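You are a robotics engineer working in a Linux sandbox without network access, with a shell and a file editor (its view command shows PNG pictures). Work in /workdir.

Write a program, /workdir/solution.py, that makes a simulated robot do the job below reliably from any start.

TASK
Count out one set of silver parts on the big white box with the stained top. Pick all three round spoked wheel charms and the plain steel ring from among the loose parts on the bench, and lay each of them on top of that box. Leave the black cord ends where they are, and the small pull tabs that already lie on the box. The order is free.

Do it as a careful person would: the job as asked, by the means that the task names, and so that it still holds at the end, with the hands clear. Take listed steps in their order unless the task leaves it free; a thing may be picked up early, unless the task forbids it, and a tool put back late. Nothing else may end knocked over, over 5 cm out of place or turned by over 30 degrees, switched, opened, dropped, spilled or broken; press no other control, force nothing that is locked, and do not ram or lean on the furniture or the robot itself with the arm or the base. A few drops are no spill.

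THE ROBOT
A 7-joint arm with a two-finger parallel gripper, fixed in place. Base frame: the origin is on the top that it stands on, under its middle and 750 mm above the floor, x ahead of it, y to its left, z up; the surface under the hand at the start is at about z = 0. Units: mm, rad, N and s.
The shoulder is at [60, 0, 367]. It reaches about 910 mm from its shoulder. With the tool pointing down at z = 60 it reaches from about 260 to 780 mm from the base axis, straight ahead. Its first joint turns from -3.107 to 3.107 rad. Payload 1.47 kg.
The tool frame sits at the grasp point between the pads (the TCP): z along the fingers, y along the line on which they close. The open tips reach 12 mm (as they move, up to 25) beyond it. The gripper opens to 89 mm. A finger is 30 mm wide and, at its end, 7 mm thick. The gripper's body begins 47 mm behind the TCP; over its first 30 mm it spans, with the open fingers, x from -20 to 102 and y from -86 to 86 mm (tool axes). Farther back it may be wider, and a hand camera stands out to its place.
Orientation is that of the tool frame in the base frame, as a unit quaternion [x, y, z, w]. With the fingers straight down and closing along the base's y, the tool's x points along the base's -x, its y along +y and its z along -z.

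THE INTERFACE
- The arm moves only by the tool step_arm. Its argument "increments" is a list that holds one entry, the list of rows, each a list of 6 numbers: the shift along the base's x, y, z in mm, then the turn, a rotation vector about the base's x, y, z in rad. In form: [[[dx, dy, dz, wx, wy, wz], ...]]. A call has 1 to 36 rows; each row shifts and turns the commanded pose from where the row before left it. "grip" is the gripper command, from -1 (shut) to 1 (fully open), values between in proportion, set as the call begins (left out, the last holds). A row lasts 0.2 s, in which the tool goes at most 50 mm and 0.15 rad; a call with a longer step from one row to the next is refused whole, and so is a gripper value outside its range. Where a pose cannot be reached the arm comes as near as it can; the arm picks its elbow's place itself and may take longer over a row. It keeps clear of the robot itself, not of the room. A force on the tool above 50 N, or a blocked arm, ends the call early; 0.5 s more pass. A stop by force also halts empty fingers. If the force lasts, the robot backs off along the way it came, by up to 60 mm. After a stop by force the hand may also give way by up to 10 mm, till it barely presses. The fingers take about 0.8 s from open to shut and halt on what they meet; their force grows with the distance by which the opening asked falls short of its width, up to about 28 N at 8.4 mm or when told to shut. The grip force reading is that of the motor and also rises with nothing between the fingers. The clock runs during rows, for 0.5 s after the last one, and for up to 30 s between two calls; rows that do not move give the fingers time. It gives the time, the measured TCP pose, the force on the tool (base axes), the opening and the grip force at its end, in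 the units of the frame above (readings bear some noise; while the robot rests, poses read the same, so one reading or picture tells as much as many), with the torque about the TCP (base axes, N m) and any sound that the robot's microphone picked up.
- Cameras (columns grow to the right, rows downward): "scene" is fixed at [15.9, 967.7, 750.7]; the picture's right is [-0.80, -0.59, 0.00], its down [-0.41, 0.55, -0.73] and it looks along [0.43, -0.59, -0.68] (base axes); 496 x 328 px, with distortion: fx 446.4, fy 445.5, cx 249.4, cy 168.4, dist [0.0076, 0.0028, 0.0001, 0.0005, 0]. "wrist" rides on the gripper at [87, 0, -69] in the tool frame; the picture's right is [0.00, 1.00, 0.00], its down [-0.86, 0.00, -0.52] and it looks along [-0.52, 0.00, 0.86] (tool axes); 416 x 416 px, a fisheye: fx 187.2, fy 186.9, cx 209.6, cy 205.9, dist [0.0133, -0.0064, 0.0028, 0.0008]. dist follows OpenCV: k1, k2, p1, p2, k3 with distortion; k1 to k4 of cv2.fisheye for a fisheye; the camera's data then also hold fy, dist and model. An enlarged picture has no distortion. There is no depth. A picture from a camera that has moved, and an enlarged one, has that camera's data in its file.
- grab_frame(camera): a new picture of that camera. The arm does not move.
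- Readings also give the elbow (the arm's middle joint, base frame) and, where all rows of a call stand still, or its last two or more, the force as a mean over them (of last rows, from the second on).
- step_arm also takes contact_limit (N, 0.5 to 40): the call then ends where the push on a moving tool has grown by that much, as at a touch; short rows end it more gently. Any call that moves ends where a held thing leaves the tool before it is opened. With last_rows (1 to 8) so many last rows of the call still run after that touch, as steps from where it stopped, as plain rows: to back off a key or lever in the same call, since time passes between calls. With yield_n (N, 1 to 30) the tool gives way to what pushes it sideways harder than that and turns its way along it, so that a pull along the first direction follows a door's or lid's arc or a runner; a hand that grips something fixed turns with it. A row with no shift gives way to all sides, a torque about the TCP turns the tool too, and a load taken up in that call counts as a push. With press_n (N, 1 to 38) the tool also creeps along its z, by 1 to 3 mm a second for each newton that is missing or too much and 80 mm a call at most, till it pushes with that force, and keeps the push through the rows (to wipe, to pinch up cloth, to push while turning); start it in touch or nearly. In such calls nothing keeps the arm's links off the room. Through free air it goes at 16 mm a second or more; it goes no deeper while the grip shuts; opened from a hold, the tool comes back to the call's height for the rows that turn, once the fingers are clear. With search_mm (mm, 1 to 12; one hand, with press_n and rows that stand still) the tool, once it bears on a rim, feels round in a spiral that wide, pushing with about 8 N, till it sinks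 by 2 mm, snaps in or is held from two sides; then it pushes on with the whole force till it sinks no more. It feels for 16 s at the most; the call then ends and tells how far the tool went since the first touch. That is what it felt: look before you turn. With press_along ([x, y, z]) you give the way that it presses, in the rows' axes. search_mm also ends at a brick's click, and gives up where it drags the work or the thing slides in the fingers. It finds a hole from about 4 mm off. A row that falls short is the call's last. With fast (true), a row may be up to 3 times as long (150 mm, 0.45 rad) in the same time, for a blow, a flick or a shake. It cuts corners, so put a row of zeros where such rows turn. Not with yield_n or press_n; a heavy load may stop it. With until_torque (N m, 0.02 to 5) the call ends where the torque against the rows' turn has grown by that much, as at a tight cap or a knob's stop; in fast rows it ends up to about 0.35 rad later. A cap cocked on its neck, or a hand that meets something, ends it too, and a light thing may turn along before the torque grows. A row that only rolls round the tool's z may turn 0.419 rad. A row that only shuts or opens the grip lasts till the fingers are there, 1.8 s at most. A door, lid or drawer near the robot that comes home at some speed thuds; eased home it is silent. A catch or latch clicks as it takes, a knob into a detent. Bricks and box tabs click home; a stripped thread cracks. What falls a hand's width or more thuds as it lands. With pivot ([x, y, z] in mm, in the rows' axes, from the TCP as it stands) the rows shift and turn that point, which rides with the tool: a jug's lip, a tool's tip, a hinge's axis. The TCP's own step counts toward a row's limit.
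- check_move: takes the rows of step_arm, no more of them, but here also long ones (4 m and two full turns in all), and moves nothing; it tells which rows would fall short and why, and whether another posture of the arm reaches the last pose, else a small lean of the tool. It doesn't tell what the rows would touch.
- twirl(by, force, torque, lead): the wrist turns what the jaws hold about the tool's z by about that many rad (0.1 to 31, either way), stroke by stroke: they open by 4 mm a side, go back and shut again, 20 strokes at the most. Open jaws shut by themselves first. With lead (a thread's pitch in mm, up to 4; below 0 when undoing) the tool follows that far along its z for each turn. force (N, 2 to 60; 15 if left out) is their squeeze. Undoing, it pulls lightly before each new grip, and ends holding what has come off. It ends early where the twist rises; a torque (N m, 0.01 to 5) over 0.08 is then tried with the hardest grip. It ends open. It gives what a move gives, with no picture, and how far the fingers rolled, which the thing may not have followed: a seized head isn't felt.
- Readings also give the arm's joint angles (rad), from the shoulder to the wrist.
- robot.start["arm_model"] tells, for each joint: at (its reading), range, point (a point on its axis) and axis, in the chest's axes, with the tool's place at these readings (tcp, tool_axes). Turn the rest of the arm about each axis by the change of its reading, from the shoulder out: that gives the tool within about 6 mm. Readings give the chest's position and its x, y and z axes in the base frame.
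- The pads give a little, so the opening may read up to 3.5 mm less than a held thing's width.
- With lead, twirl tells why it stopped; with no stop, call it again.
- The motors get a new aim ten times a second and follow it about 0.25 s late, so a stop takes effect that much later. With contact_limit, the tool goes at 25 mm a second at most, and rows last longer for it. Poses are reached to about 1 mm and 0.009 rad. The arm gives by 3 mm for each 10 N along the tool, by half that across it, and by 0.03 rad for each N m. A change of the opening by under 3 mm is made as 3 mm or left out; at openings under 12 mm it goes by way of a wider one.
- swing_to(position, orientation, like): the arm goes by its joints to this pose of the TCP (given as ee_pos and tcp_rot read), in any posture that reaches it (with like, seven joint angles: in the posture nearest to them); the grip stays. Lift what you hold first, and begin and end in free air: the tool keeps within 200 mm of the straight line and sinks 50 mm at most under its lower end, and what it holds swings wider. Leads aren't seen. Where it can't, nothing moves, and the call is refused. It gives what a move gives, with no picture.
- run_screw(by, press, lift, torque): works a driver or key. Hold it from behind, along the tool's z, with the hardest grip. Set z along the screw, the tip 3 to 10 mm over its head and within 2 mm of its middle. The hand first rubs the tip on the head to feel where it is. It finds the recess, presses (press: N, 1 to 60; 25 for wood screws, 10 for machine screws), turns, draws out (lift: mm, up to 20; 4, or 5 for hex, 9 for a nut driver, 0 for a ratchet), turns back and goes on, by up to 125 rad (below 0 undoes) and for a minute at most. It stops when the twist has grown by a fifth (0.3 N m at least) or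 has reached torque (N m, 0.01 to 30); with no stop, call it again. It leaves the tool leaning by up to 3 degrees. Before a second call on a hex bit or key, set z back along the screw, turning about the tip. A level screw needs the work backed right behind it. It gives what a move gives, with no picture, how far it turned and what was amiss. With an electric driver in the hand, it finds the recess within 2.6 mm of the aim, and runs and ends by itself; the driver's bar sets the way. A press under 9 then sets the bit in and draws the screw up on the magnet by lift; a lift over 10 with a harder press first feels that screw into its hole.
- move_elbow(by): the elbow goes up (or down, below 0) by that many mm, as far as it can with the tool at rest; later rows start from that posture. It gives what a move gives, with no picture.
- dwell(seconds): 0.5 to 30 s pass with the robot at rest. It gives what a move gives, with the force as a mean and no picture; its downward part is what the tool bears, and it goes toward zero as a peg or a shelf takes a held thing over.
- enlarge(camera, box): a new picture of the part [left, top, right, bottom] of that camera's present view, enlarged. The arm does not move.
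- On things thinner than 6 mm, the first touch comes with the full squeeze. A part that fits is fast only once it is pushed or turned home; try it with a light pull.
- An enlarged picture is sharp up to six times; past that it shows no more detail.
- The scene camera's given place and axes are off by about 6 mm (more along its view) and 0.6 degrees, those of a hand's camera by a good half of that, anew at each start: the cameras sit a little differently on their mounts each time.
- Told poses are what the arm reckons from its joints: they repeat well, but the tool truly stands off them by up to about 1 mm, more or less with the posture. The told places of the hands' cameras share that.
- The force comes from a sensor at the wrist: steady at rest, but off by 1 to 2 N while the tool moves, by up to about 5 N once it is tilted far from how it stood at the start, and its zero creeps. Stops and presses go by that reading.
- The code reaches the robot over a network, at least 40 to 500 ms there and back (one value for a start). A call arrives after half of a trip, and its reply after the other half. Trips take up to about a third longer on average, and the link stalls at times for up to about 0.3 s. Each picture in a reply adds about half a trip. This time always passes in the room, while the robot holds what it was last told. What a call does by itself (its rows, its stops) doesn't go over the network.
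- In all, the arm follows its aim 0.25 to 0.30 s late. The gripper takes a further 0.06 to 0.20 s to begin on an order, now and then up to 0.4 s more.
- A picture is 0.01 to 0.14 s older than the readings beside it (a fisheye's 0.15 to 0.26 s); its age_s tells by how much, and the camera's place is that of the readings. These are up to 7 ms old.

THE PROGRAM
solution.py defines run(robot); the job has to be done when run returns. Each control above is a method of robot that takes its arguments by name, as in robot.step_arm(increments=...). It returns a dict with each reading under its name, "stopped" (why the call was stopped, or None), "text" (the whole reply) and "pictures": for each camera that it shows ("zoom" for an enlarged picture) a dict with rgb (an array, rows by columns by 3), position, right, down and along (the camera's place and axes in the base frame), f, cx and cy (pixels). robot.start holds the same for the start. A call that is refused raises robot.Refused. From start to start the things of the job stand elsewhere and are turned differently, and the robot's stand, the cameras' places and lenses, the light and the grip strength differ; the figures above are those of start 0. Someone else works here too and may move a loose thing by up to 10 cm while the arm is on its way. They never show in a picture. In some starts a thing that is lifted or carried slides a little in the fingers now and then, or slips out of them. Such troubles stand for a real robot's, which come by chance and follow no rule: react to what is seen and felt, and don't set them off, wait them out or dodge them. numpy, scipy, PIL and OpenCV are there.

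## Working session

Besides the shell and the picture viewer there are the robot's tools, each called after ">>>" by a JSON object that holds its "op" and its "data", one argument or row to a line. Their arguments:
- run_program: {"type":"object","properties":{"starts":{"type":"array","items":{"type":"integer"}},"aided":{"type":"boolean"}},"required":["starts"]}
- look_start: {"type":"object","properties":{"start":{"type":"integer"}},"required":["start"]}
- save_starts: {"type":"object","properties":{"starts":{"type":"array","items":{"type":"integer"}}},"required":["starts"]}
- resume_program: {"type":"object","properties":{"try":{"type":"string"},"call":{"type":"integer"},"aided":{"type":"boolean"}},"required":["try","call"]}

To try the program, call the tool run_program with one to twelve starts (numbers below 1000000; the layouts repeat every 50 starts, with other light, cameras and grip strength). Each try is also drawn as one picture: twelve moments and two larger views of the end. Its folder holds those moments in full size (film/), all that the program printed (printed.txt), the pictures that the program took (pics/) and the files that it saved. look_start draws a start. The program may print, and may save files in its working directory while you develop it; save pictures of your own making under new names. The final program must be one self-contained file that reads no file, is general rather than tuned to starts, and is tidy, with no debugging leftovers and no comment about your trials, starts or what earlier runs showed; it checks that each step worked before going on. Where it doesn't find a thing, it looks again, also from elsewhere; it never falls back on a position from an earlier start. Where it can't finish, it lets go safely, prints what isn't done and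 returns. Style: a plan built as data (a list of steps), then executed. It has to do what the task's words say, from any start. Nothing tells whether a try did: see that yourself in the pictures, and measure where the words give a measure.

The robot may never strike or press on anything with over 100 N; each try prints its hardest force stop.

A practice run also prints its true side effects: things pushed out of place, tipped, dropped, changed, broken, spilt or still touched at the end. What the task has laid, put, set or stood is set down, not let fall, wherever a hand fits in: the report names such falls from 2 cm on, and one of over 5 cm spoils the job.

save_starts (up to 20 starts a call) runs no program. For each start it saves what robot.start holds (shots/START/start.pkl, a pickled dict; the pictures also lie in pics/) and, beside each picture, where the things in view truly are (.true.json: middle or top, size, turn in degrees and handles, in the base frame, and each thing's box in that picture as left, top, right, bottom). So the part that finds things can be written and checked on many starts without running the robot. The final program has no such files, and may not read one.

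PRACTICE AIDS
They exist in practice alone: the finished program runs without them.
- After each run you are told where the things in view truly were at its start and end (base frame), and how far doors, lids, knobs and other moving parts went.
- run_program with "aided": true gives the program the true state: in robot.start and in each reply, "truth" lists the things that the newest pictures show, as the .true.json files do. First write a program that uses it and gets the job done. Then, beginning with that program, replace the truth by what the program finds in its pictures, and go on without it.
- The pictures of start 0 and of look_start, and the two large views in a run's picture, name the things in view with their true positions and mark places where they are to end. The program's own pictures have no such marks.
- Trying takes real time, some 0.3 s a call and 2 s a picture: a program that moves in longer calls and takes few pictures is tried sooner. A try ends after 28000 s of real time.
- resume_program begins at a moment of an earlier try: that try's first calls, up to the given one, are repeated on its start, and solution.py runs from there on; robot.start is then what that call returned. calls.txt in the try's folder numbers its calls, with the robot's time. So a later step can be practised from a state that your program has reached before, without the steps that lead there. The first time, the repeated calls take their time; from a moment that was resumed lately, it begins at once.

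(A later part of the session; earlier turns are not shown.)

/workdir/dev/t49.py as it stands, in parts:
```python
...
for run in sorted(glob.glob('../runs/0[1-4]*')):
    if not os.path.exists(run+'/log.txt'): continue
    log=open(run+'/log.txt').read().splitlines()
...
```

>>> {"op": "run_program", "data": {
  "starts": [340,341,342,343,344,345,346,347,348,349,311,316]
}}

```text
start 340: the program ran to its end; ended at 287 s after 158 calls; force stops 0; side effects: none; picture: runs/048_start340/film.png
truly, at the start (base frame, mm): wheel charm middle [373.0, 313.0, 2.0], turned -76.0 degrees; white counting box top top [723.0, 340.0, 90.0], turned -138.0 degrees; wheel charm middle [469.0, 487.0, 2.0], turned 152.0 degrees; wheel charm middle [289.0, 407.0, 2.0], turned -138.0 degrees; steel ring middle [283.0, 342.0, 2.0], turned -68.0 degrees; zip pull tab middle [617.0, 276.0, 91.0], turned -65.0 degrees; zip pull tab middle [505.0, 260.0, 14.0], turned 97.0 degrees; cord end middle [464.0, 262.0, 9.0], turned -20.0 degrees; zip pull tab middle [488.0, 222.0, 16.0], turned 125.0 degrees; zip pull tab middle [451.0, 230.0, 11.0], turned 153.0 degrees; cord end middle [452.0, 246.0, 9.0], turned 32.0 degrees; zip pull tab middle [452.0, 206.0, 16.0], turned -70.0 degrees; cord end middle [430.0, 235.0, 9.0], turned 39.0 degrees; teardrop zip puller middle [463.0, 207.0, 14.0], turned 167.0 degrees; long zip puller middle [425.0, 199.0, 17.0], turned -43.0 degrees; zip pull tab middle [523.0, 238.0, 14.0], turned -169.0 degrees
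truly, at the end (base frame, mm): wheel charm middle [693.0, 332.0, 92.0], turned 178.0 degrees; white counting box top top [723.0, 340.0, 90.0], turned -138.0 degrees; wheel charm middle [616.0, 351.0, 92.0], turned 151.0 degrees; wheel charm middle [647.0, 378.0, 92.0], turned -63.0 degrees; steel ring middle [586.0, 329.0, 92.0], turned -69.0 degrees; open parts carton middle [526.0, 135.0, 72.0], turned -135.0 degrees; zip pull tab middle [414.0, 118.0, 16.0], turned -160.0 degrees; zip pull tab middle [423.0, 166.0, 15.0], turned 178.0 degrees; zip pull tab middle [441.0, 168.0, 16.0], turned -35.0 degrees; zip pull tab middle [426.0, 118.0, 15.0], turned 119.0 degrees; zip pull tab middle [389.0, 128.0, 14.0], turned -36.0 degrees; long zip puller middle [425.0, 199.0, 17.0], turned -43.0 degrees; long zip puller middle [461.0, 173.0, 18.0], turned -20.0 degrees; zip pull tab middle [441.0, 155.0, 13.0], turned -17.0 degrees; teardrop zip puller middle [442.0, 144.0, 12.0], turned 35.0 degrees; zip pull tab middle [414.0, 199.0, 14.0], turned 19.0 degrees
[158] steel ring: 1 of 1 on the box
[158] wheel charm: 3 of 3 on the box
calls 158 clock 287.1 slides 1

start 341: the program ran to its end; ended at 338 s after 176 calls; force stops 0; side effects: none; picture: runs/048_start341/film.png
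truly, at the start (base frame, mm): wheel charm middle [288.0, 315.0, 2.0], turned 117.0 degrees; white counting box top top [723.0, 340.0, 90.0], turned -138.0 degrees; wheel charm middle [492.0, 422.0, 2.0], turned -115.0 degrees; wheel charm middle [365.0, 510.0, 2.0], turned 58.0 degrees; steel ring middle [546.0, 551.0, 2.0], turned 99.0 degrees; zip pull tab middle [617.0, 276.0, 91.0], turned -65.0 degrees; open parts carton middle [526.0, 135.0, 72.0], turned -135.0 degrees; zip pull tab middle [488.0, 222.0, 16.0], turned 125.0 degrees; zip pull tab middle [452.0, 206.0, 16.0], turned -70.0 degrees; teardrop zip puller middle [463.0, 207.0, 14.0], turned 167.0 degrees; zip pull tab middle [505.0, 260.0, 14.0], turned 97.0 degrees; zip pull tab middle [523.0, 238.0, 14.0], turned -169.0 degrees; zip pull tab middle [451.0, 230.0, 11.0], turned 153.0 degrees; long zip puller middle [461.0, 173.0, 18.0], turned -20.0 degrees; long zip puller middle [425.0, 199.0, 17.0], turned -43.0 degrees; cord end middle [472.0, 236.0, 9.0], turned -30.0 degrees
truly, at the end (base frame, mm): wheel charm middle [627.0, 326.0, 92.0], turned 103.0 degrees; white counting box top top [723.0, 340.0, 90.0], turned -138.0 degrees; wheel charm middle [587.0, 325.0, 92.0], turned -150.0 degrees; wheel charm middle [663.0, 392.0, 92.0], turned 59.0 degrees; steel ring middle [631.0, 371.0, 92.0], turned 109.0 degrees; open parts carton middle [526.0, 135.0, 72.0], turned -135.0 degrees; zip pull tab middle [414.0, 118.0, 16.0], turned -160.0 degrees; zip pull tab middle [423.0, 166.0, 15.0], turned 178.0 degrees; zip pull tab middle [441.0, 168.0, 16.0], turned -35.0 degrees; zip pull tab middle [426.0, 118.0, 15.0], turned 119.0 degrees; zip pull tab middle [389.0, 128.0, 14.0],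 turned -36.0 degrees; long zip puller middle [425.0, 199.0, 17.0], turned -43.0 degrees; long zip puller middle [461.0, 173.0, 18.0], turned -20.0 degrees; zip pull tab middle [441.0, 155.0, 13.0], turned -17.0 degrees; teardrop zip puller middle [442.0, 144.0, 12.0], turned 35.0 degrees; zip pull tab middle [468.0, 145.0, 15.0], turned -78.0 degrees
[176] steel ring: 1 of 1 on the box
[176] wheel charm: 3 of 3 on the box
calls 176 clock 337.9 slides 2

start 342: the program ran to its end; ended at 312 s after 177 calls; force stops 0; side effects: none; picture: runs/048_start342/film.png
truly, at the start (base frame, mm): wheel charm middle [300.0, 351.0, 2.0], turned -69.0 degrees; white counting box top top [688.0, 305.0, 90.0], turned -138.0 degrees; wheel charm middle [360.0, 467.0, 2.0], turned -135.0 degrees; wheel charm middle [290.0, 218.0, 2.0], turned -171.0 degrees; steel ring middle [419.0, 383.0, 2.0], turned -87.0 degrees; cord end middle [226.0, 410.0, 5.0], turned -95.0 degrees; cord end middle [396.0, 424.0, 5.0], turned -135.0 degrees
truly, at the end (base frame, mm): wheel charm middle [607.0, 339.0, 92.0], turned -70.0 degrees; white counting box top top [688.0, 305.0, 90.0], turned -138.0 degrees; wheel charm middle [577.0, 313.0, 92.0], turned -90.0 degrees; wheel charm middle [649.0, 302.0, 92.0], turned 115.0 degrees; steel ring middle [549.0, 292.0, 92.0], turned -88.0 degrees; open parts carton middle [491.0, 99.0, 72.0], turned -135.0 degrees; long zip puller middle [426.0, 137.0, 18.0], turned -20.0 degrees; zip pull tab middle [406.0, 133.0, 16.0], turned -35.0 degrees; long zip puller middle [390.0, 164.0, 17.0], turned -43.0 degrees; zip pull tab middle [416.0, 171.0, 16.0], turned -70.0 degrees; zip pull tab middle [388.0, 131.0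, 15.0], turned 178.0 degrees; zip pull tab middle [433.0, 110.0, 15.0], turned -78.0 degrees; long zip puller middle [439.0, 145.0, 14.0], turned -107.0 degrees; zip pull tab middle [406.0, 120.0, 13.0], turned -17.0 degrees; zip pull tab middle [453.0, 112.0, 16.0], turned -13.0 degrees; teardrop zip puller middle [428.0, 172.0, 14.0], turned 167.0 degrees
[177] steel ring: 1 of 1 on the box
[177] wheel charm: 3 of 3 on the box
calls 177 clock 311.7 slides 2

start 343: the program ran to its end; ended at 517 s after 245 calls; force stops 0; side effects: none; picture: runs/048_start343/film.png
truly, at the start (base frame, mm): wheel charm middle [453.0, 245.0, 2.0], turned -180.0 degrees; white counting box top top [671.0, 651.0, 90.0], turned -93.0 degrees; wheel charm middle [413.0, 402.0, 2.0], turned -6.0 degrees; wheel charm middle [301.0, 284.0, 2.0], turned -114.0 degrees; steel ring middle [319.0, 531.0, 2.0], turned 6.0 degrees; cord end middle [270.0, 400.0, 5.0], turned -50.0 degrees; cord end middle [380.0, 530.0, 5.0], turned -90.0 degrees
truly, at the end (base frame, mm): wheel charm middle [618.0, 594.0, 92.0], turned -169.0 degrees; white counting box top top [671.0, 651.0, 90.0], turned -93.0 degrees; wheel charm middle [641.0, 630.0, 92.0], turned -24.0 degrees; wheel charm middle [591.0, 632.0, 92.0], turned -109.0 degrees; steel ring middle [583.0, 580.0, 92.0], turned 8.0 degrees; cord end middle [270.0, 400.0, 5.0], turned -50.0 degrees; long zip puller middle [560.0, 341.0, 17.0], turned 2.0 degrees; cord end middle [569.0, 287.0, 9.0], turned 36.0 degrees; cord end middle [575.0, 261.0, 9.0], turned -50.0 degrees; cord end middle [570.0, 317.0, 9.0], turned -89.0 degrees; cord end middle [574.0, 303.0, 9.0], turned 24.0 degrees; zip pull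 tab middle [585.0, 266.0, 14.0], turned 9.0 degrees; cord end middle [579.0, 279.0, 9.0], turned 44.0 degrees; zip pull tab middle [582.0, 317.0, 15.0], turned -137.0 degrees; zip pull tab middle [556.0, 382.0, 11.0], turned -162.0 degrees; cord end middle [566.0, 354.0, 9.0], turned -4.0 degrees
[90] lay wheel charm 1 of 3 on the box: stopped in row 5: the held thing left the tool; the commanded pose is now the measured one
[154] lay wheel charm 2 of 3 on the box: stopped in row 6: the held thing left the tool; the commanded pose is now the measured one
[206] lay wheel charm 3 of 3 on the box: stopped in row 8: the held thing left the tool; the commanded pose is now the measured one
[245] steel ring: 1 of 1 on the box
[245] wheel charm: 3 of 3 on the box
calls 245 clock 516.5 slides 1

start 344: the program ran to its end; ended at 306 s after 175 calls; force stops 0; side effects: none; picture: runs/048_start344/film.png
truly, at the start (base frame, mm): wheel charm middle [312.0, 327.0, 2.0], turned -1.0 degrees; white counting box top top [671.0, 651.0, 90.0], turned -93.0 degrees; wheel charm middle [390.0, 307.0, 2.0], turned 111.0 degrees; wheel charm middle [316.0, 502.0, 2.0], turned -22.0 degrees; steel ring middle [364.0, 388.0, 2.0], turned 65.0 degrees; cord end middle [270.0, 400.0, 5.0], turned -50.0 degrees; cord end middle [380.0, 530.0, 5.0], turned -90.0 degrees; zip pull tab middle [641.0, 532.0, 91.0], turned -20.0 degrees; zip pull tab middle [630.0, 312.0, 10.0], turned -1.0 degrees; zip pull tab middle [641.0, 350.0, 16.0], turned 32.0 degrees; teardrop zip puller middle [651.0, 376.0, 14.0], turned -12.0 degrees; zip pull tab middle [643.0, 283.0, 15.0], turned 39.0 degrees; open parts carton middle [677.0, 367.0, 72.0], turned -90.0 degrees
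truly, at the end (base frame, mm): wheel charm middle [621.0, 565.0, 92.0], turned 3.0 degrees; white counting box top top [671.0, 651.0, 90.0], turned -93.0 degrees; wheel charm middle [634.0, 624.0, 92.0], turned 120.0 degrees; wheel charm middle [589.0, 616.0, 92.0], turned -23.0 degrees; steel ring middle [583.0, 581.0, 92.0], turned 65.0 degrees; cord end middle [270.0, 400.0, 5.0], turned -50.0 degrees; long zip puller middle [560.0, 341.0, 17.0], turned 2.0 degrees; cord end middle [570.0, 317.0, 9.0], turned -89.0 degrees; zip pull tab middle [556.0, 382.0, 11.0], turned -162.0 degrees; cord end middle [574.0, 303.0, 9.0], turned 24.0 degrees; cord end middle [566.0, 354.0, 9.0], turned -4.0 degrees; zip pull tab middle [582.0, 317.0, 15.0], turned -137.0 degrees; cord end middle [579.0, 279.0, 9.0], turned 44.0 degrees; zip pull tab middle [585.0, 266.0, 14.0], turned 9.0 degrees; zip pull tab middle [574.0, 365.0, 16.0], turned -25.0 degrees; cord end middle [380.0, 530.0, 5.0], turned -90.0 degrees
[115] lay wheel charm 2 of 3 on the box: stopped in row 4: the held thing left the tool; the commanded pose is now the measured one
[175] steel ring: 1 of 1 on the box
[175] wheel charm: 3 of 3 on the box
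calls 175 clock 306.4 slides 0

start 345: the program ran to its end; ended at 299 s after 152 calls; force stops 0; side effects: none; picture: runs/048_start345/film.png
truly, at the start (base frame, mm): wheel charm middle [306.0, 329.0, 2.0], turned 76.0 degrees; white counting box top top [671.0, 651.0, 90.0], turned -93.0 degrees; wheel charm middle [373.0, 308.0, 2.0], turned -91.0 degrees; wheel charm middle [332.0, 248.0, 2.0], turned 68.0 degrees; steel ring middle [344.0, 477.0, 2.0], turned 130.0 degrees; cord end middle [270.0, 400.0, 5.0], turned -50.0 degrees; cord end middle [380.0, 530.0, 5.0], turned -90.0 degrees; cord end middle [543.0, 413.0, 9.0], turned 25.0 degrees; cord end middle [545.0, 393.0, 9.0], turned 77.0 degrees
truly, at the end (base frame, mm): wheel charm middle [621.0, 564.0, 92.0], turned 75.0 degrees; white counting box top top [671.0, 651.0, 90.0], turned -93.0 degrees; wheel charm middle [589.0, 615.0, 92.0], turned -95.0 degrees; wheel charm middle [644.0, 597.0, 92.0], turned 69.0 degrees; steel ring middle [581.0, 579.0, 92.0], turned 129.0 degrees; cord end middle [270.0, 400.0, 5.0], turned -50.0 degrees; long zip puller middle [560.0, 341.0, 17.0], turned 2.0 degrees; cord end middle [569.0, 287.0, 9.0], turned 36.0 degrees; cord end middle [575.0, 261.0, 9.0], turned -50.0 degrees; cord end middle [570.0, 317.0, 9.0], turned -89.0 degrees; cord end middle [574.0, 303.0, 9.0], turned 24.0 degrees; zip pull tab middle [585.0, 266.0, 14.0], turned 9.0 degrees; cord end middle [579.0, 279.0, 9.0], turned 44.0 degrees; zip pull tab middle [582.0, 317.0, 15.0], turned -137.0 degrees; cord end middle [545.0, 393.0, 9.0], turned 77.0 degrees; zip pull tab middle [556.0, 382.0, 11.0], turned -162.0 degrees
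[152] steel ring: 1 of 1 on the box
[152] wheel charm: 3 of 3 on the box
calls 152 clock 299.0 slides 0

start 346: the program ran to its end; ended at 308 s after 166 calls; force stops 0; side effects: none; picture: runs/048_start346/film.png
truly, at the start (base frame, mm): wheel charm middle [442.0, -25.0, 2.0], turned -26.0 degrees; white counting box top top [935.0, -14.0, 90.0], turned -138.0 degrees; wheel charm middle [436.0, -114.0, 2.0], turned 25.0 degrees; wheel charm middle [693.0, 118.0, 2.0], turned -132.0 degrees; steel ring middle [783.0, 171.0, 2.0], turned -90.0 degrees
truly, at the end (base frame, mm): wheel charm middle [844.0, -41.0, 92.0], turned -25.0 degrees; white counting box top top [935.0, -14.0, 90.0], turned -138.0 degrees; wheel charm middle [884.0, -31.0, 92.0], turned 26.0 degrees; wheel charm middle [843.0, 14.0, 92.0], turned -134.0 degrees; steel ring middle [815.0, -8.0, 92.0], turned -87.0 degrees; cord end middle [474.0, 92.0, 5.0], turned -95.0 degrees; long zip puller middle [638.0, -155.0, 17.0], turned -43.0 degrees; cord end middle [606.0, -199.0, 9.0], turned -9.0 degrees; zip pull tab middle [663.0, -123.0, 11.0], turned 153.0 degrees; cord end middle [627.0, -179.0, 9.0], turned -134.0 degrees; cord end middle [651.0, -150.0, 9.0], turned -49.0 degrees; cord end middle [620.0, -192.0, 9.0], turned -21.0 degrees; zip pull tab middle [636.0, -187.0, 15.0], turned 178.0 degrees; cord end middle [591.0, -222.0, 9.0], turned -95.0 degrees; teardrop zip puller middle [644.0, -166.0, 10.0], turned 4.0 degrees; zip pull tab middle [664.0, -147.0, 16.0], turned -70.0 degrees
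[166] steel ring: 1 of 1 on the box
[166] wheel charm: 3 of 3 on the box
calls 166 clock 308.4 slides 1

start 347: the program ran to its end; ended at 306 s after 168 calls; force stops 0; side effects: none; picture: runs/048_start347/film.png
truly, at the start (base frame, mm): wheel charm middle [406.0, 376.0, 2.0], turned 114.0 degrees; white counting box top top [671.0, 651.0, 90.0], turned -93.0 degrees; wheel charm middle [413.0, 306.0, 2.0], turned 120.0 degrees; wheel charm middle [444.0, 476.0, 2.0], turned -62.0 degrees; steel ring middle [405.0, 246.0, 2.0], turned -82.0 degrees; zip pull tab middle [609.0, 276.0, 16.0], turned -115.0 degrees; small glue bottle middle [590.0, 113.0, 9.0], turned -109.0 degrees; long zip puller middle [604.0, 348.0, 18.0], turned 25.0 degrees; long zip puller middle [608.0, 363.0, 14.0], turned -62.0 degrees; zip pull tab middle [588.0, 401.0, 16.0], turned 170.0 degrees; open parts carton middle [677.0, 367.0, 72.0], turned -90.0 degrees; teardrop zip puller middle [651.0, 376.0, 14.0], turned -12.0 degrees; zip pull tab middle [699.0, 299.0, 14.0], turned -176.0 degrees; cord end middle [270.0, 400.0, 5.0], turned -50.0 degrees; cord end middle [705.0, 257.0, 9.0], turned 36.0 degrees; zip pull tab middle [708.0, 276.0, 14.0], turned -105.0 degrees
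truly, at the end (base frame, mm): wheel charm middle [627.0, 570.0, 92.0], turned 54.0 degrees; white counting box top top [671.0, 651.0, 90.0], turned -93.0 degrees; wheel charm middle [598.0, 656.0, 92.0], turned 30.0 degrees; wheel charm middle [590.0, 616.0, 92.0], turned -59.0 degrees; steel ring middle [584.0, 579.0, 92.0], turned -98.0 degrees; cord end middle [270.0, 400.0, 5.0], turned -50.0 degrees; long zip puller middle [560.0, 341.0, 17.0], turned 2.0 degrees; cord end middle [569.0, 287.0, 9.0], turned 36.0 degrees; cord end middle [575.0, 261.0, 9.0], turned -50.0 degrees; cord end middle [570.0, 317.0, 9.0], turned -89.0 degrees; cord end middle [574.0, 303.0, 9.0], turned 24.0 degrees; zip pull tab middle [585.0, 266.0, 14.0], turned 9.0 degrees; cord end middle [579.0, 279.0, 9.0], turned 44.0 degrees; zip pull tab middle [582.0, 317.0, 15.0], turned -137.0 degrees; zip pull tab middle [556.0, 382.0, 11.0], turned -162.0 degrees; cord end middle [566.0, 354.0, 9.0], turned -4.0 degrees
[168] steel ring: 1 of 1 on the box
[168] wheel charm: 3 of 3 on the box
calls 168 clock 305.5 slides 1

start 348: the program ran to its end; ended at 291 s after 160 calls; force stops 0; side effects: none; picture: runs/048_start348/film.png
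truly, at the start (base frame, mm): wheel charm middle [353.0, 406.0, 2.0], turned -171.0 degrees; white counting box top top [671.0, 651.0, 90.0], turned -93.0 degrees; wheel charm middle [318.0, 520.0, 2.0], turned -67.0 degrees; wheel charm middle [440.0, 540.0, 2.0], turned 40.0 degrees; steel ring middle [361.0, 245.0, 2.0], turned 93.0 degrees; small glue bottle middle [590.0, 113.0, 9.0], turned -109.0 degrees; blue tissue pack middle [714.0, 120.0, 23.0]; zip pull tab middle [684.0, 273.0, 14.0], turned -130.0 degrees; long zip puller middle [604.0, 348.0, 18.0], turned 25.0 degrees; cord end middle [705.0, 257.0, 9.0], turned 36.0 degrees; long zip puller middle [608.0, 363.0, 14.0], turned -62.0 degrees; zip pull tab middle [708.0, 276.0, 14.0], turned -105.0 degrees; zip pull tab middle [699.0, 299.0, 14.0], turned -176.0 degrees; open parts carton middle [677.0, 367.0, 72.0], turned -90.0 degrees; zip pull tab middle [682.0, 330.0, 15.0], turned 33.0 degrees; zip pull tab middle [722.0, 295.0, 14.0], turned 97.0 degrees
truly, at the end (base frame, mm): wheel charm middle [639.0, 582.0, 92.0], turned -169.0 degrees; white counting box top top [671.0, 651.0, 90.0], turned -93.0 degrees; wheel charm middle [593.0, 649.0, 92.0], turned -58.0 degrees; wheel charm middle [591.0, 607.0, 92.0], turned -23.0 degrees; steel ring middle [584.0, 570.0, 92.0], turned 95.0 degrees; cord end middle [270.0, 400.0, 5.0], turned -50.0 degrees; long zip puller middle [560.0, 341.0, 17.0], turned 2.0 degrees; cord end middle [569.0, 287.0, 9.0], turned 36.0 degrees; cord end middle [575.0, 261.0, 9.0], turned -50.0 degrees; cord end middle [570.0, 317.0, 9.0], turned -89.0 degrees; cord end middle [574.0, 303.0, 9.0], turned 24.0 degrees; zip pull tab middle [585.0, 266.0,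 14.0], turned 9.0 degrees; cord end middle [579.0, 279.0, 9.0], turned 44.0 degrees; zip pull tab middle [582.0, 317.0, 15.0], turned -137.0 degrees; zip pull tab middle [556.0, 382.0, 11.0], turned -162.0 degrees; cord end middle [566.0, 354.0, 9.0], turned -4.0 degrees
[160] steel ring: 1 of 1 on the box
[160] wheel charm: 3 of 3 on the box
calls 160 clock 291.0 slides 0

start 349: the program ran to its end; ended at 312 s after 160 calls; force stops 0; side effects: none; picture: runs/048_start349/film.png
truly, at the start (base frame, mm): wheel charm middle [309.0, 391.0, 2.0], turned -164.0 degrees; white counting box top top [723.0, 340.0, 90.0], turned -138.0 degrees; wheel charm middle [549.0, 488.0, 2.0], turned -160.0 degrees; wheel charm middle [404.0, 537.0, 2.0], turned -1.0 degrees; steel ring middle [501.0, 573.0, 2.0], turned 78.0 degrees; cord end middle [262.0, 446.0, 5.0], turned -95.0 degrees; cord end middle [431.0, 460.0, 5.0], turned -135.0 degrees; small glue bottle middle [285.0, 16.0, 9.0], turned -154.0 degrees; open parts carton middle [526.0, 135.0, 72.0], turned -135.0 degrees; zip pull tab middle [617.0, 276.0, 91.0], turned -65.0 degrees; zip pull tab middle [481.0, 100.0, 14.0], turned -151.0 degrees; cord end middle [453.0, 76.0, 9.0], turned 16.0 degrees; cord end middle [444.0, 60.0, 9.0], turned 28.0 degrees; zip pull tab middle [465.0, 63.0, 14.0], turned -175.0 degrees
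truly, at the end (base frame, mm): wheel charm middle [697.0, 317.0, 92.0], turned -164.0 degrees; white counting box top top [723.0, 340.0, 90.0], turned -138.0 degrees; wheel charm middle [646.0, 380.0, 92.0], turned -159.0 degrees; wheel charm middle [592.0, 322.0, 92.0], turned -5.0 degrees; steel ring middle [609.0, 353.0, 92.0], turned 79.0 degrees; open parts carton middle [526.0, 135.0, 72.0], turned -135.0 degrees; zip pull tab middle [414.0, 118.0, 16.0], turned -160.0 degrees; zip pull tab middle [423.0, 166.0, 15.0], turned 178.0 degrees; zip pull tab middle [441.0, 168.0, 16.0], turned -35.0 degrees; zip pull tab middle [426.0, 118.0, 15.0], turned 119.0 degrees; zip pull tab middle [389.0, 128.0, 14.0], turned -36.0 degrees; long zip puller middle [425.0, 199.0, 17.0], turned -43.0 degrees; long zip puller middle [461.0, 173.0, 18.0], turned -20.0 degrees; zip pull tab middle [441.0, 155.0, 13.0], turned -17.0 degrees; teardrop zip puller middle [442.0, 144.0, 12.0], turned 35.0 degrees; zip pull tab middle [414.0, 199.0, 14.0], turned 19.0 degrees
[160] steel ring: 1 of 1 on the box
[160] wheel charm: 3 of 3 on the box
calls 160 clock 312.2 slides 1

start 311: the program ran to its end; ended at 334 s after 186 calls; force stops 0; side effects: none; picture: runs/048_start311/film.png
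truly, at the start (base frame, mm): wheel charm middle [361.0, 264.0, 2.0], turned 151.0 degrees; white counting box top top [671.0, 651.0, 90.0], turned -93.0 degrees; wheel charm middle [343.0, 330.0, 2.0], turned 126.0 degrees; wheel charm middle [441.0, 501.0, 2.0], turned -30.0 degrees; steel ring middle [314.0, 424.0, 2.0], turned 158.0 degrees
truly, at the end (base frame, mm): wheel charm middle [623.0, 569.0, 92.0], turned 166.0 degrees; white counting box top top [671.0, 651.0, 90.0], turned -93.0 degrees; wheel charm middle [593.0, 662.0, 92.0], turned 123.0 degrees; wheel charm middle [592.0, 620.0, 92.0], turned -167.0 degrees; steel ring middle [583.0, 582.0, 92.0], turned 157.0 degrees; cord end middle [270.0, 400.0, 5.0], turned -50.0 degrees; cord end middle [545.0, 298.0, 9.0], turned 29.0 degrees; cord end middle [549.0, 312.0, 9.0], turned 11.0 degrees; zip pull tab middle [552.0, 334.0, 14.0], turned 64.0 degrees; cord end middle [555.0, 289.0, 9.0], turned 52.0 degrees; cord end middle [538.0, 371.0, 9.0], turned 84.0 degrees; long zip puller middle [560.0, 341.0, 17.0], turned 2.0 degrees; cord end middle [550.0, 363.0, 9.0], turned 72.0 degrees; cord end middle [569.0, 287.0, 9.0], turned 36.0 degrees; cord end middle [570.0, 317.0, 9.0], turned -89.0 degrees; cord end middle [545.0, 393.0, 9.0], turned 77.0 degrees
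[115] lay wheel charm 2 of 3 on the box: stopped in row 5: the held thing left the tool; the commanded pose is now the measured one
[186] steel ring: 1 of 1 on the box
[186] wheel charm: 3 of 3 on the box
calls 186 clock 333.7 slides 0

start 316: the program ran to its end; ended at 323 s after 165 calls; force stops 0; side effects: none; picture: runs/048_start316/film.png
truly, at the start (base frame, mm): wheel charm middle [297.0, 236.0, 2.0], turned -78.0 degrees; white counting box top top [723.0, 340.0, 90.0], turned -138.0 degrees; wheel charm middle [429.0, 405.0, 2.0], turned 48.0 degrees; wheel charm middle [404.0, 519.0, 2.0], turned 94.0 degrees; steel ring middle [441.0, 563.0, 2.0], turned 119.0 degrees; cord end middle [262.0, 446.0, 5.0], turned -95.0 degrees; cord end middle [431.0, 460.0, 5.0], turned -135.0 degrees
truly, at the end (base frame, mm): wheel charm middle [699.0, 317.0, 92.0], turned -64.0 degrees; white counting box top top [723.0, 340.0, 90.0], turned -138.0 degrees; wheel charm middle [591.0, 324.0, 92.0], turned 2.0 degrees; wheel charm middle [641.0, 373.0, 92.0], turned 94.0 degrees; steel ring middle [611.0, 353.0, 92.0], turned 119.0 degrees; open parts carton middle [526.0, 135.0, 72.0], turned -135.0 degrees; zip pull tab middle [414.0, 118.0, 16.0], turned -160.0 degrees; zip pull tab middle [423.0, 166.0, 15.0], turned 178.0 degrees; zip pull tab middle [441.0, 168.0, 16.0], turned -35.0 degrees; zip pull tab middle [426.0, 118.0, 15.0], turned 119.0 degrees; zip pull tab middle [389.0, 128.0, 14.0], turned -36.0 degrees; long zip puller middle [425.0, 199.0, 17.0], turned -43.0 degrees; long zip puller middle [461.0, 173.0, 18.0], turned -20.0 degrees; zip pull tab middle [441.0, 155.0, 13.0], turned -17.0 degrees; teardrop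 zip puller middle [442.0, 144.0, 12.0], turned 35.0 degrees; zip pull tab middle [414.0, 199.0, 14.0], turned 19.0 degrees
[165] steel ring: 1 of 1 on the box
[165] wheel charm: 3 of 3 on the box
calls 165 clock 322.6 slides 1
```

View /workdir/runs/048_start343/film.png

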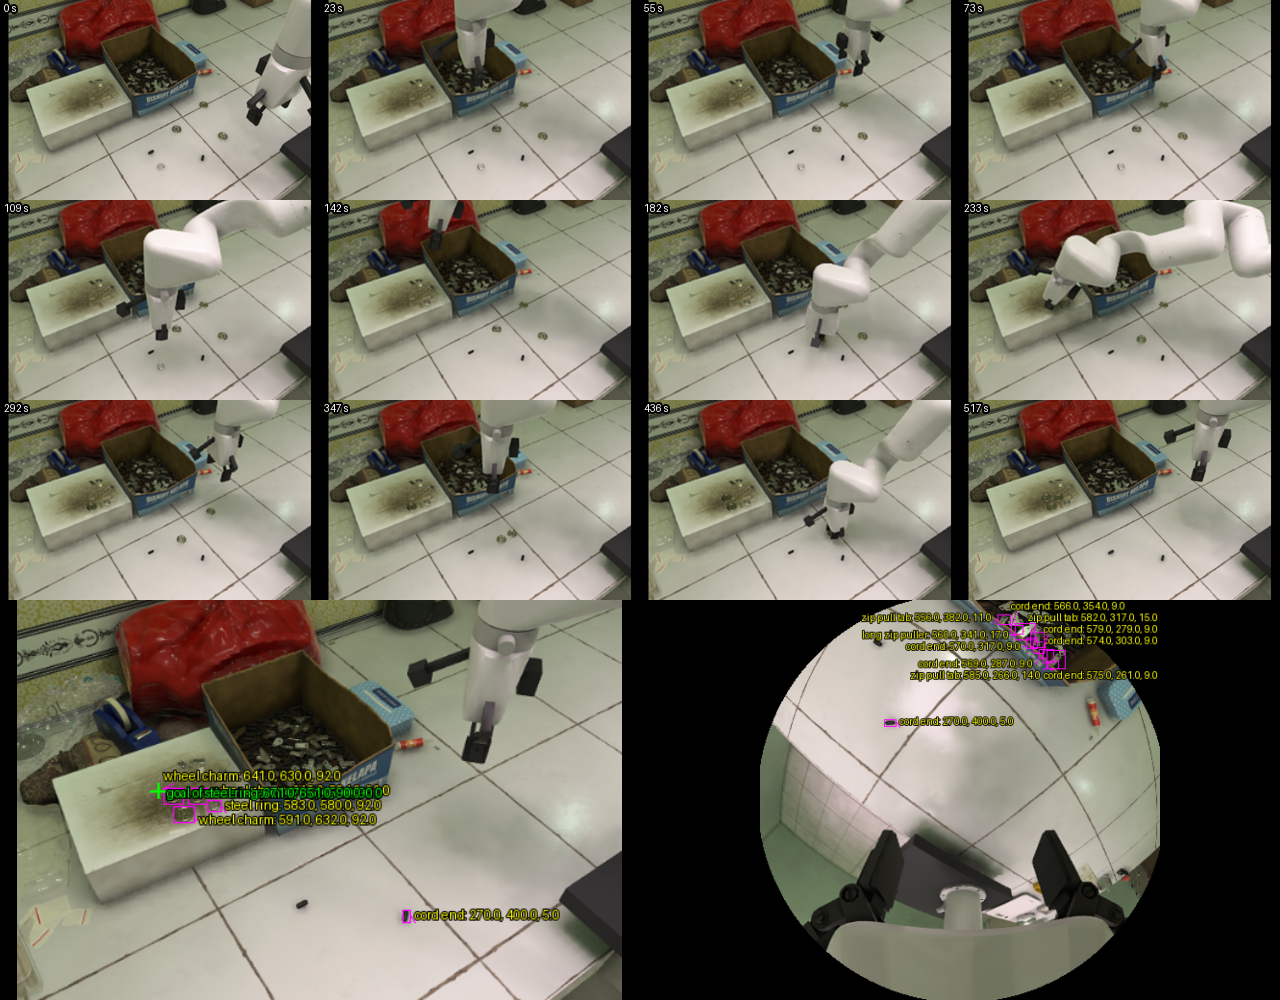

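```bash
cd /workdir && grep -H "SLIDE\|TOPPLE\|PULL\|GO FAILED\|POSTURE\|FIT FAILED\|HEARD\|Traceback" runs/048_*/log.txt | sed 's#runs/048_##; s#/log.txt##' | cut -c1-170; echo; grep -H "contact_limit': 4}.*stopped" runs/048_*/log.txt | cut -c1-200; grep -H "\] grasp.* 20.0$" runs/048_*/log.txt | cut -c1-160
```

```text
start311:[115 t=203.2] GO FAILED to [593.63 662.42 114.82   0.89   0.63] at [403.8  449.23  18.38   0.89   0.26] az 0.9175636327916356 wrist 634.8189771530796 J [1.154, 0
start316:[126 t=232.0] SLIDE (array([303.13, 225.68,  11.5 ,   2.25,  -0.52]), array([-40.  ,  69.28]))
start340:[118 t=200.5] SLIDE (array([381.62, 300.77,   9.13,   2.31,  -0.35]), array([-28.28,  28.28]))
start341:[47 t=79.2] SLIDE (array([562.65, 552.52,   7.88,   0.73,   0.26]), array([-42.43, -42.43]))
start341:[113 t=209.7] SLIDE (array([278.51, 302.58,   9.13,   0.95,  -0.35]), array([20.  , 34.64]))
start342:[47 t=68.9] SLIDE (array([435.03, 387.33,   7.88,   2.91,  -0.26]), array([-60.,   0.]))
start342:[138 t=231.3] SLIDE (array([294.57, 204.58,  12.82,   2.01,  -0.63]), array([-40.  ,  69.28]))
start343:[90 t=182.2] GO FAILED to [587.36 616.06 112.1    0.86   0.42] at [360.15 427.46  14.22   2.29   0.04] az 0.9586149492976521 wrist 632.5870160121952 J [0.991, 0.
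start343:[128 t=256.6] SLIDE (array([465.82, 243.46,  10.34,   3.09,  -0.44]), array([-60.,   0.]))
start343:[154 t=327.6] GO FAILED to [617.22 595.14 112.1    0.82   0.42] at [394.09 442.15  15.97   1.19   0.12] az 0.9237177380340904 wrist 636.9144697008389 J [1.084, 0
start343:[206 t=438.7] GO FAILED to [624.68 569.19 112.1    1.31   0.42] at [442.57 610.16  19.78   1.31   0.39] az 1.0107607226671291 wrist 638.0909068912217 J [1.04, 1.
start344:[115 t=198.3] GO FAILED to [620.17 564.31 111.38   1.31   0.37] at [358.38 394.37  14.7    1.31   0.02] az 0.9230774066134536 wrist 640.9223923927118 J [1.059, 0
start346:[53 t=82.5] SLIDE (array([800.69, 179.42,   7.88,   2.96,  -0.26]), array([-96.59,  25.88]))
start347:[80 t=126.5] SLIDE (array([458.05, 477.96,   7.88,   3.4 ,  -0.26]), array([-34.64, -20.  ]))
start348:[0 t=0.0] POSTURE [1.564, -0.559, -1.211, 2.311, -0.585, 1.122, -2.454] [107.9, -140.1, 625.2] [454.0, 89.2, 288.0]
start349:[47 t=81.6] SLIDE (array([493.57, 588.59,   7.88,  -1.81,  -0.26]), array([-15.53, -57.96]))
```

```bash
cd /workdir; ls; ls dev; wc -l dev/main.py; cat dev/mk.sh; cat dev/footer.py
```

```text
dev
pics
runs
shots
solution.py
start0
base.py
blobs.pkl
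box0.py
ds.py
exp.py
footer.py
h_lean.py
h_lean2.py
h_resume.py
h_slide.py
h_stand.py
m.py
m1.png
m2.png
main.py
main_v3.py
main_v4.py
main_v5.py
main_v6.py
main_v7.py
main_v8.py
main_v8b.py
meas.py
mk.sh
mont.py
t1.py
t10.py
t11.py
t12.py
t13.py
t14.py
t15.py
t16.py
t17.py
t18.py
t19.py
t2.py
t20.py
t21.py
t22.py
t23.py
t24.py
t25.py
t26.py
t27.py
t28.py
t29.py
t3.py
t30.py
t31.py
t32.py
t33.py
t34.py
t35.py
t36.py
t37.py
t38.py
t39.py
t4.py
t40.py
t41.py
t42.py
t43.py
t44.py
t45.py
t46.py
t47.py
t48.py
t49.py
t5.py
t50.py
t51.py
t52.py
t53.py
t54.py
t55.py
t56.py
t57.py
t58.py
t6.py
t7.py
t8.py
t9.py
tab.py
views.pkl
vis.py
1175 dev/main.py
cat /workdir/dev/main.py /workdir/dev/footer.py > /workdir/solution.py


# ---- practice logging
import time as _time, pickle as _pickle, traceback as _tb
np.set_printoptions(precision=2, suppress=True, linewidth=170)
_log = []
_state = {"truth": {}, "n": 0, "clock": 0, "last": []}
def _L(*a):
    _log.append(f"[{_state['n']} t={_state['clock']:.1f}] " + " ".join(str(x) for x in a))
class _Robot:
    def __init__(s, r): s.r = r; s.start = r.start; s.Refused = r.Refused; s.note(r.start)
    def note(s, rep):
        _state["clock"] = rep.get("clock", _state["clock"])
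        for t in rep.get("truth", []) or []:
            if "box top" in t["name"]: _state["box"] = t
        j = rep.get("joint angles")
        if j and abs(j[2]) > 1.2 and abs(j[2] - _state.get("j3", 0)) > 0.1: _L("POSTURE", j, rep["elbow"], rep["ee_pos"])
        if j: _state["j3"] = j[2]
        if rep.get("truth"): _state["last"] = rep["truth"]
        if "heard" in rep.get("text", ""): _L("HEARD", [l for l in rep["text"].splitlines() if "heard" in l])
    def __getattr__(s, k):
        def f(**kw):
            rep = getattr(s.r, k)(**kw); _state["n"] += 1; s.note(rep); return rep
        return f
def _err(xy, name):
    c = [np.array(t["centre"][:2]) - xy for t in _state["last"] if t["name"] == name and "centre" in t]
    return min(c, key=length).round(1) if c else None
def _wrap(cls, name, fmt):
    old = getattr(cls, name) if isinstance(cls, type) else cls[name]
    def new(*a, **k):
        r = old(*a, **k); fmt(r, *a, **k); return r
    if isinstance(cls, type): setattr(cls, name, new)
    else: cls[name] = new
def _things(w, level):
    return " ".join(f"{t.kind[:2]}({t.xy[0]:.0f},{t.xy[1]:.0f})" + (f"s{t.score:.2f}e{_err(t.xy, t.kind)}" if t.kind != CORD_END else "") for t in w.things if t.level == level)
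_wrap(Arm, "send", lambda r, a, rows, **k: (r or "contact_limit" in k or k.get("press_n") and len(rows) > 3) and _L("send", len(rows), k, "->", a.pose, "gap", a.reading["finger_gap"], "F", a.reading["force"], (r or "")[:60]))
_wrap(World, "note_bench", lambda r, w, v, c, rad: _L("bench", c, rad, _things(w, BENCH)))
_wrap(World, "note_box_top", lambda r, w, v: _L("box", w.box, (w.box[:2] - _state["box"]["top"][:2]) if "box" in _state else "", _things(w, BOX_TOP), "tabs", len(w.tabs)))
_wrap(World, "plan_lay", lambda r, w, p: _L("lay", r))
_wrap(World, "plan_grasp", lambda r, w, p, y, c: _L("grasp", p.kind, r, c.margin))
_wrap(World, "plan_topple", lambda r, w, *a: _L("TOPPLE", a, r))
_wrap(World, "plan_pull", lambda r, w, *a: _L("PULL", a, r))
_wrap(World, "plan_slide", lambda r, w, p: _L("SLIDE", r))
_wrap(World, "plan_carry", lambda r, w, *a: _L("route", [q.round(1).tolist() for q in r]))
_wrap(globals(), "fit_mount", lambda r, s: _L("mount", r[0][:3], np.degrees(r[0][3:]), round(r[1], 2), len(s)))
_wrap(globals(), "fit_box", lambda r, v, g: r is None and _L("BOX FIT FAILED", g))
_wrap(globals(), "spot_box", lambda r, v, c, rad: (r is None or rad > 500) and _L("SPOT", r, rad))
_wrap(globals(), "find_parts", lambda r, v, c, rad, l: rad < 30 and _L("near", [(t.kind[:2], (t.xy - c).round(1).tolist(), round(t.score, 2), str(_err(t.xy, t.kind))) for t in r]))
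_go = Arm.go
def _go_logged(a, *poses, **k):
    try:
        return _go(a, *poses, **k)
    except Setback as e:
        _L("GO FAILED to", poses[-1], "at", a.pose, "az", azimuth(a.pose), "wrist", length(wrist_place(poses[-1]) - SHOULDER), "J", a.reading["joint angles"], "elbow", a.reading["elbow"], a.reading["text"].splitlines()[0][:300])
        raise
Arm.go = _go_logged
_print = print
def print(*a):
    _L("PRINT", *a); _print(f"[{_state['n']}]", *a)
_run = run
def run(robot):
    try:
        _run(_Robot(robot))
    except Exception:
        _L(_tb.format_exc()); _print(_tb.format_exc()[-900:])
    _print("calls", _state["n"], "clock", _state["clock"], "slides", sum("SLIDE" in l for l in _log))
    open("log.txt", "w").write("\n".join(_log) + "\n")
```

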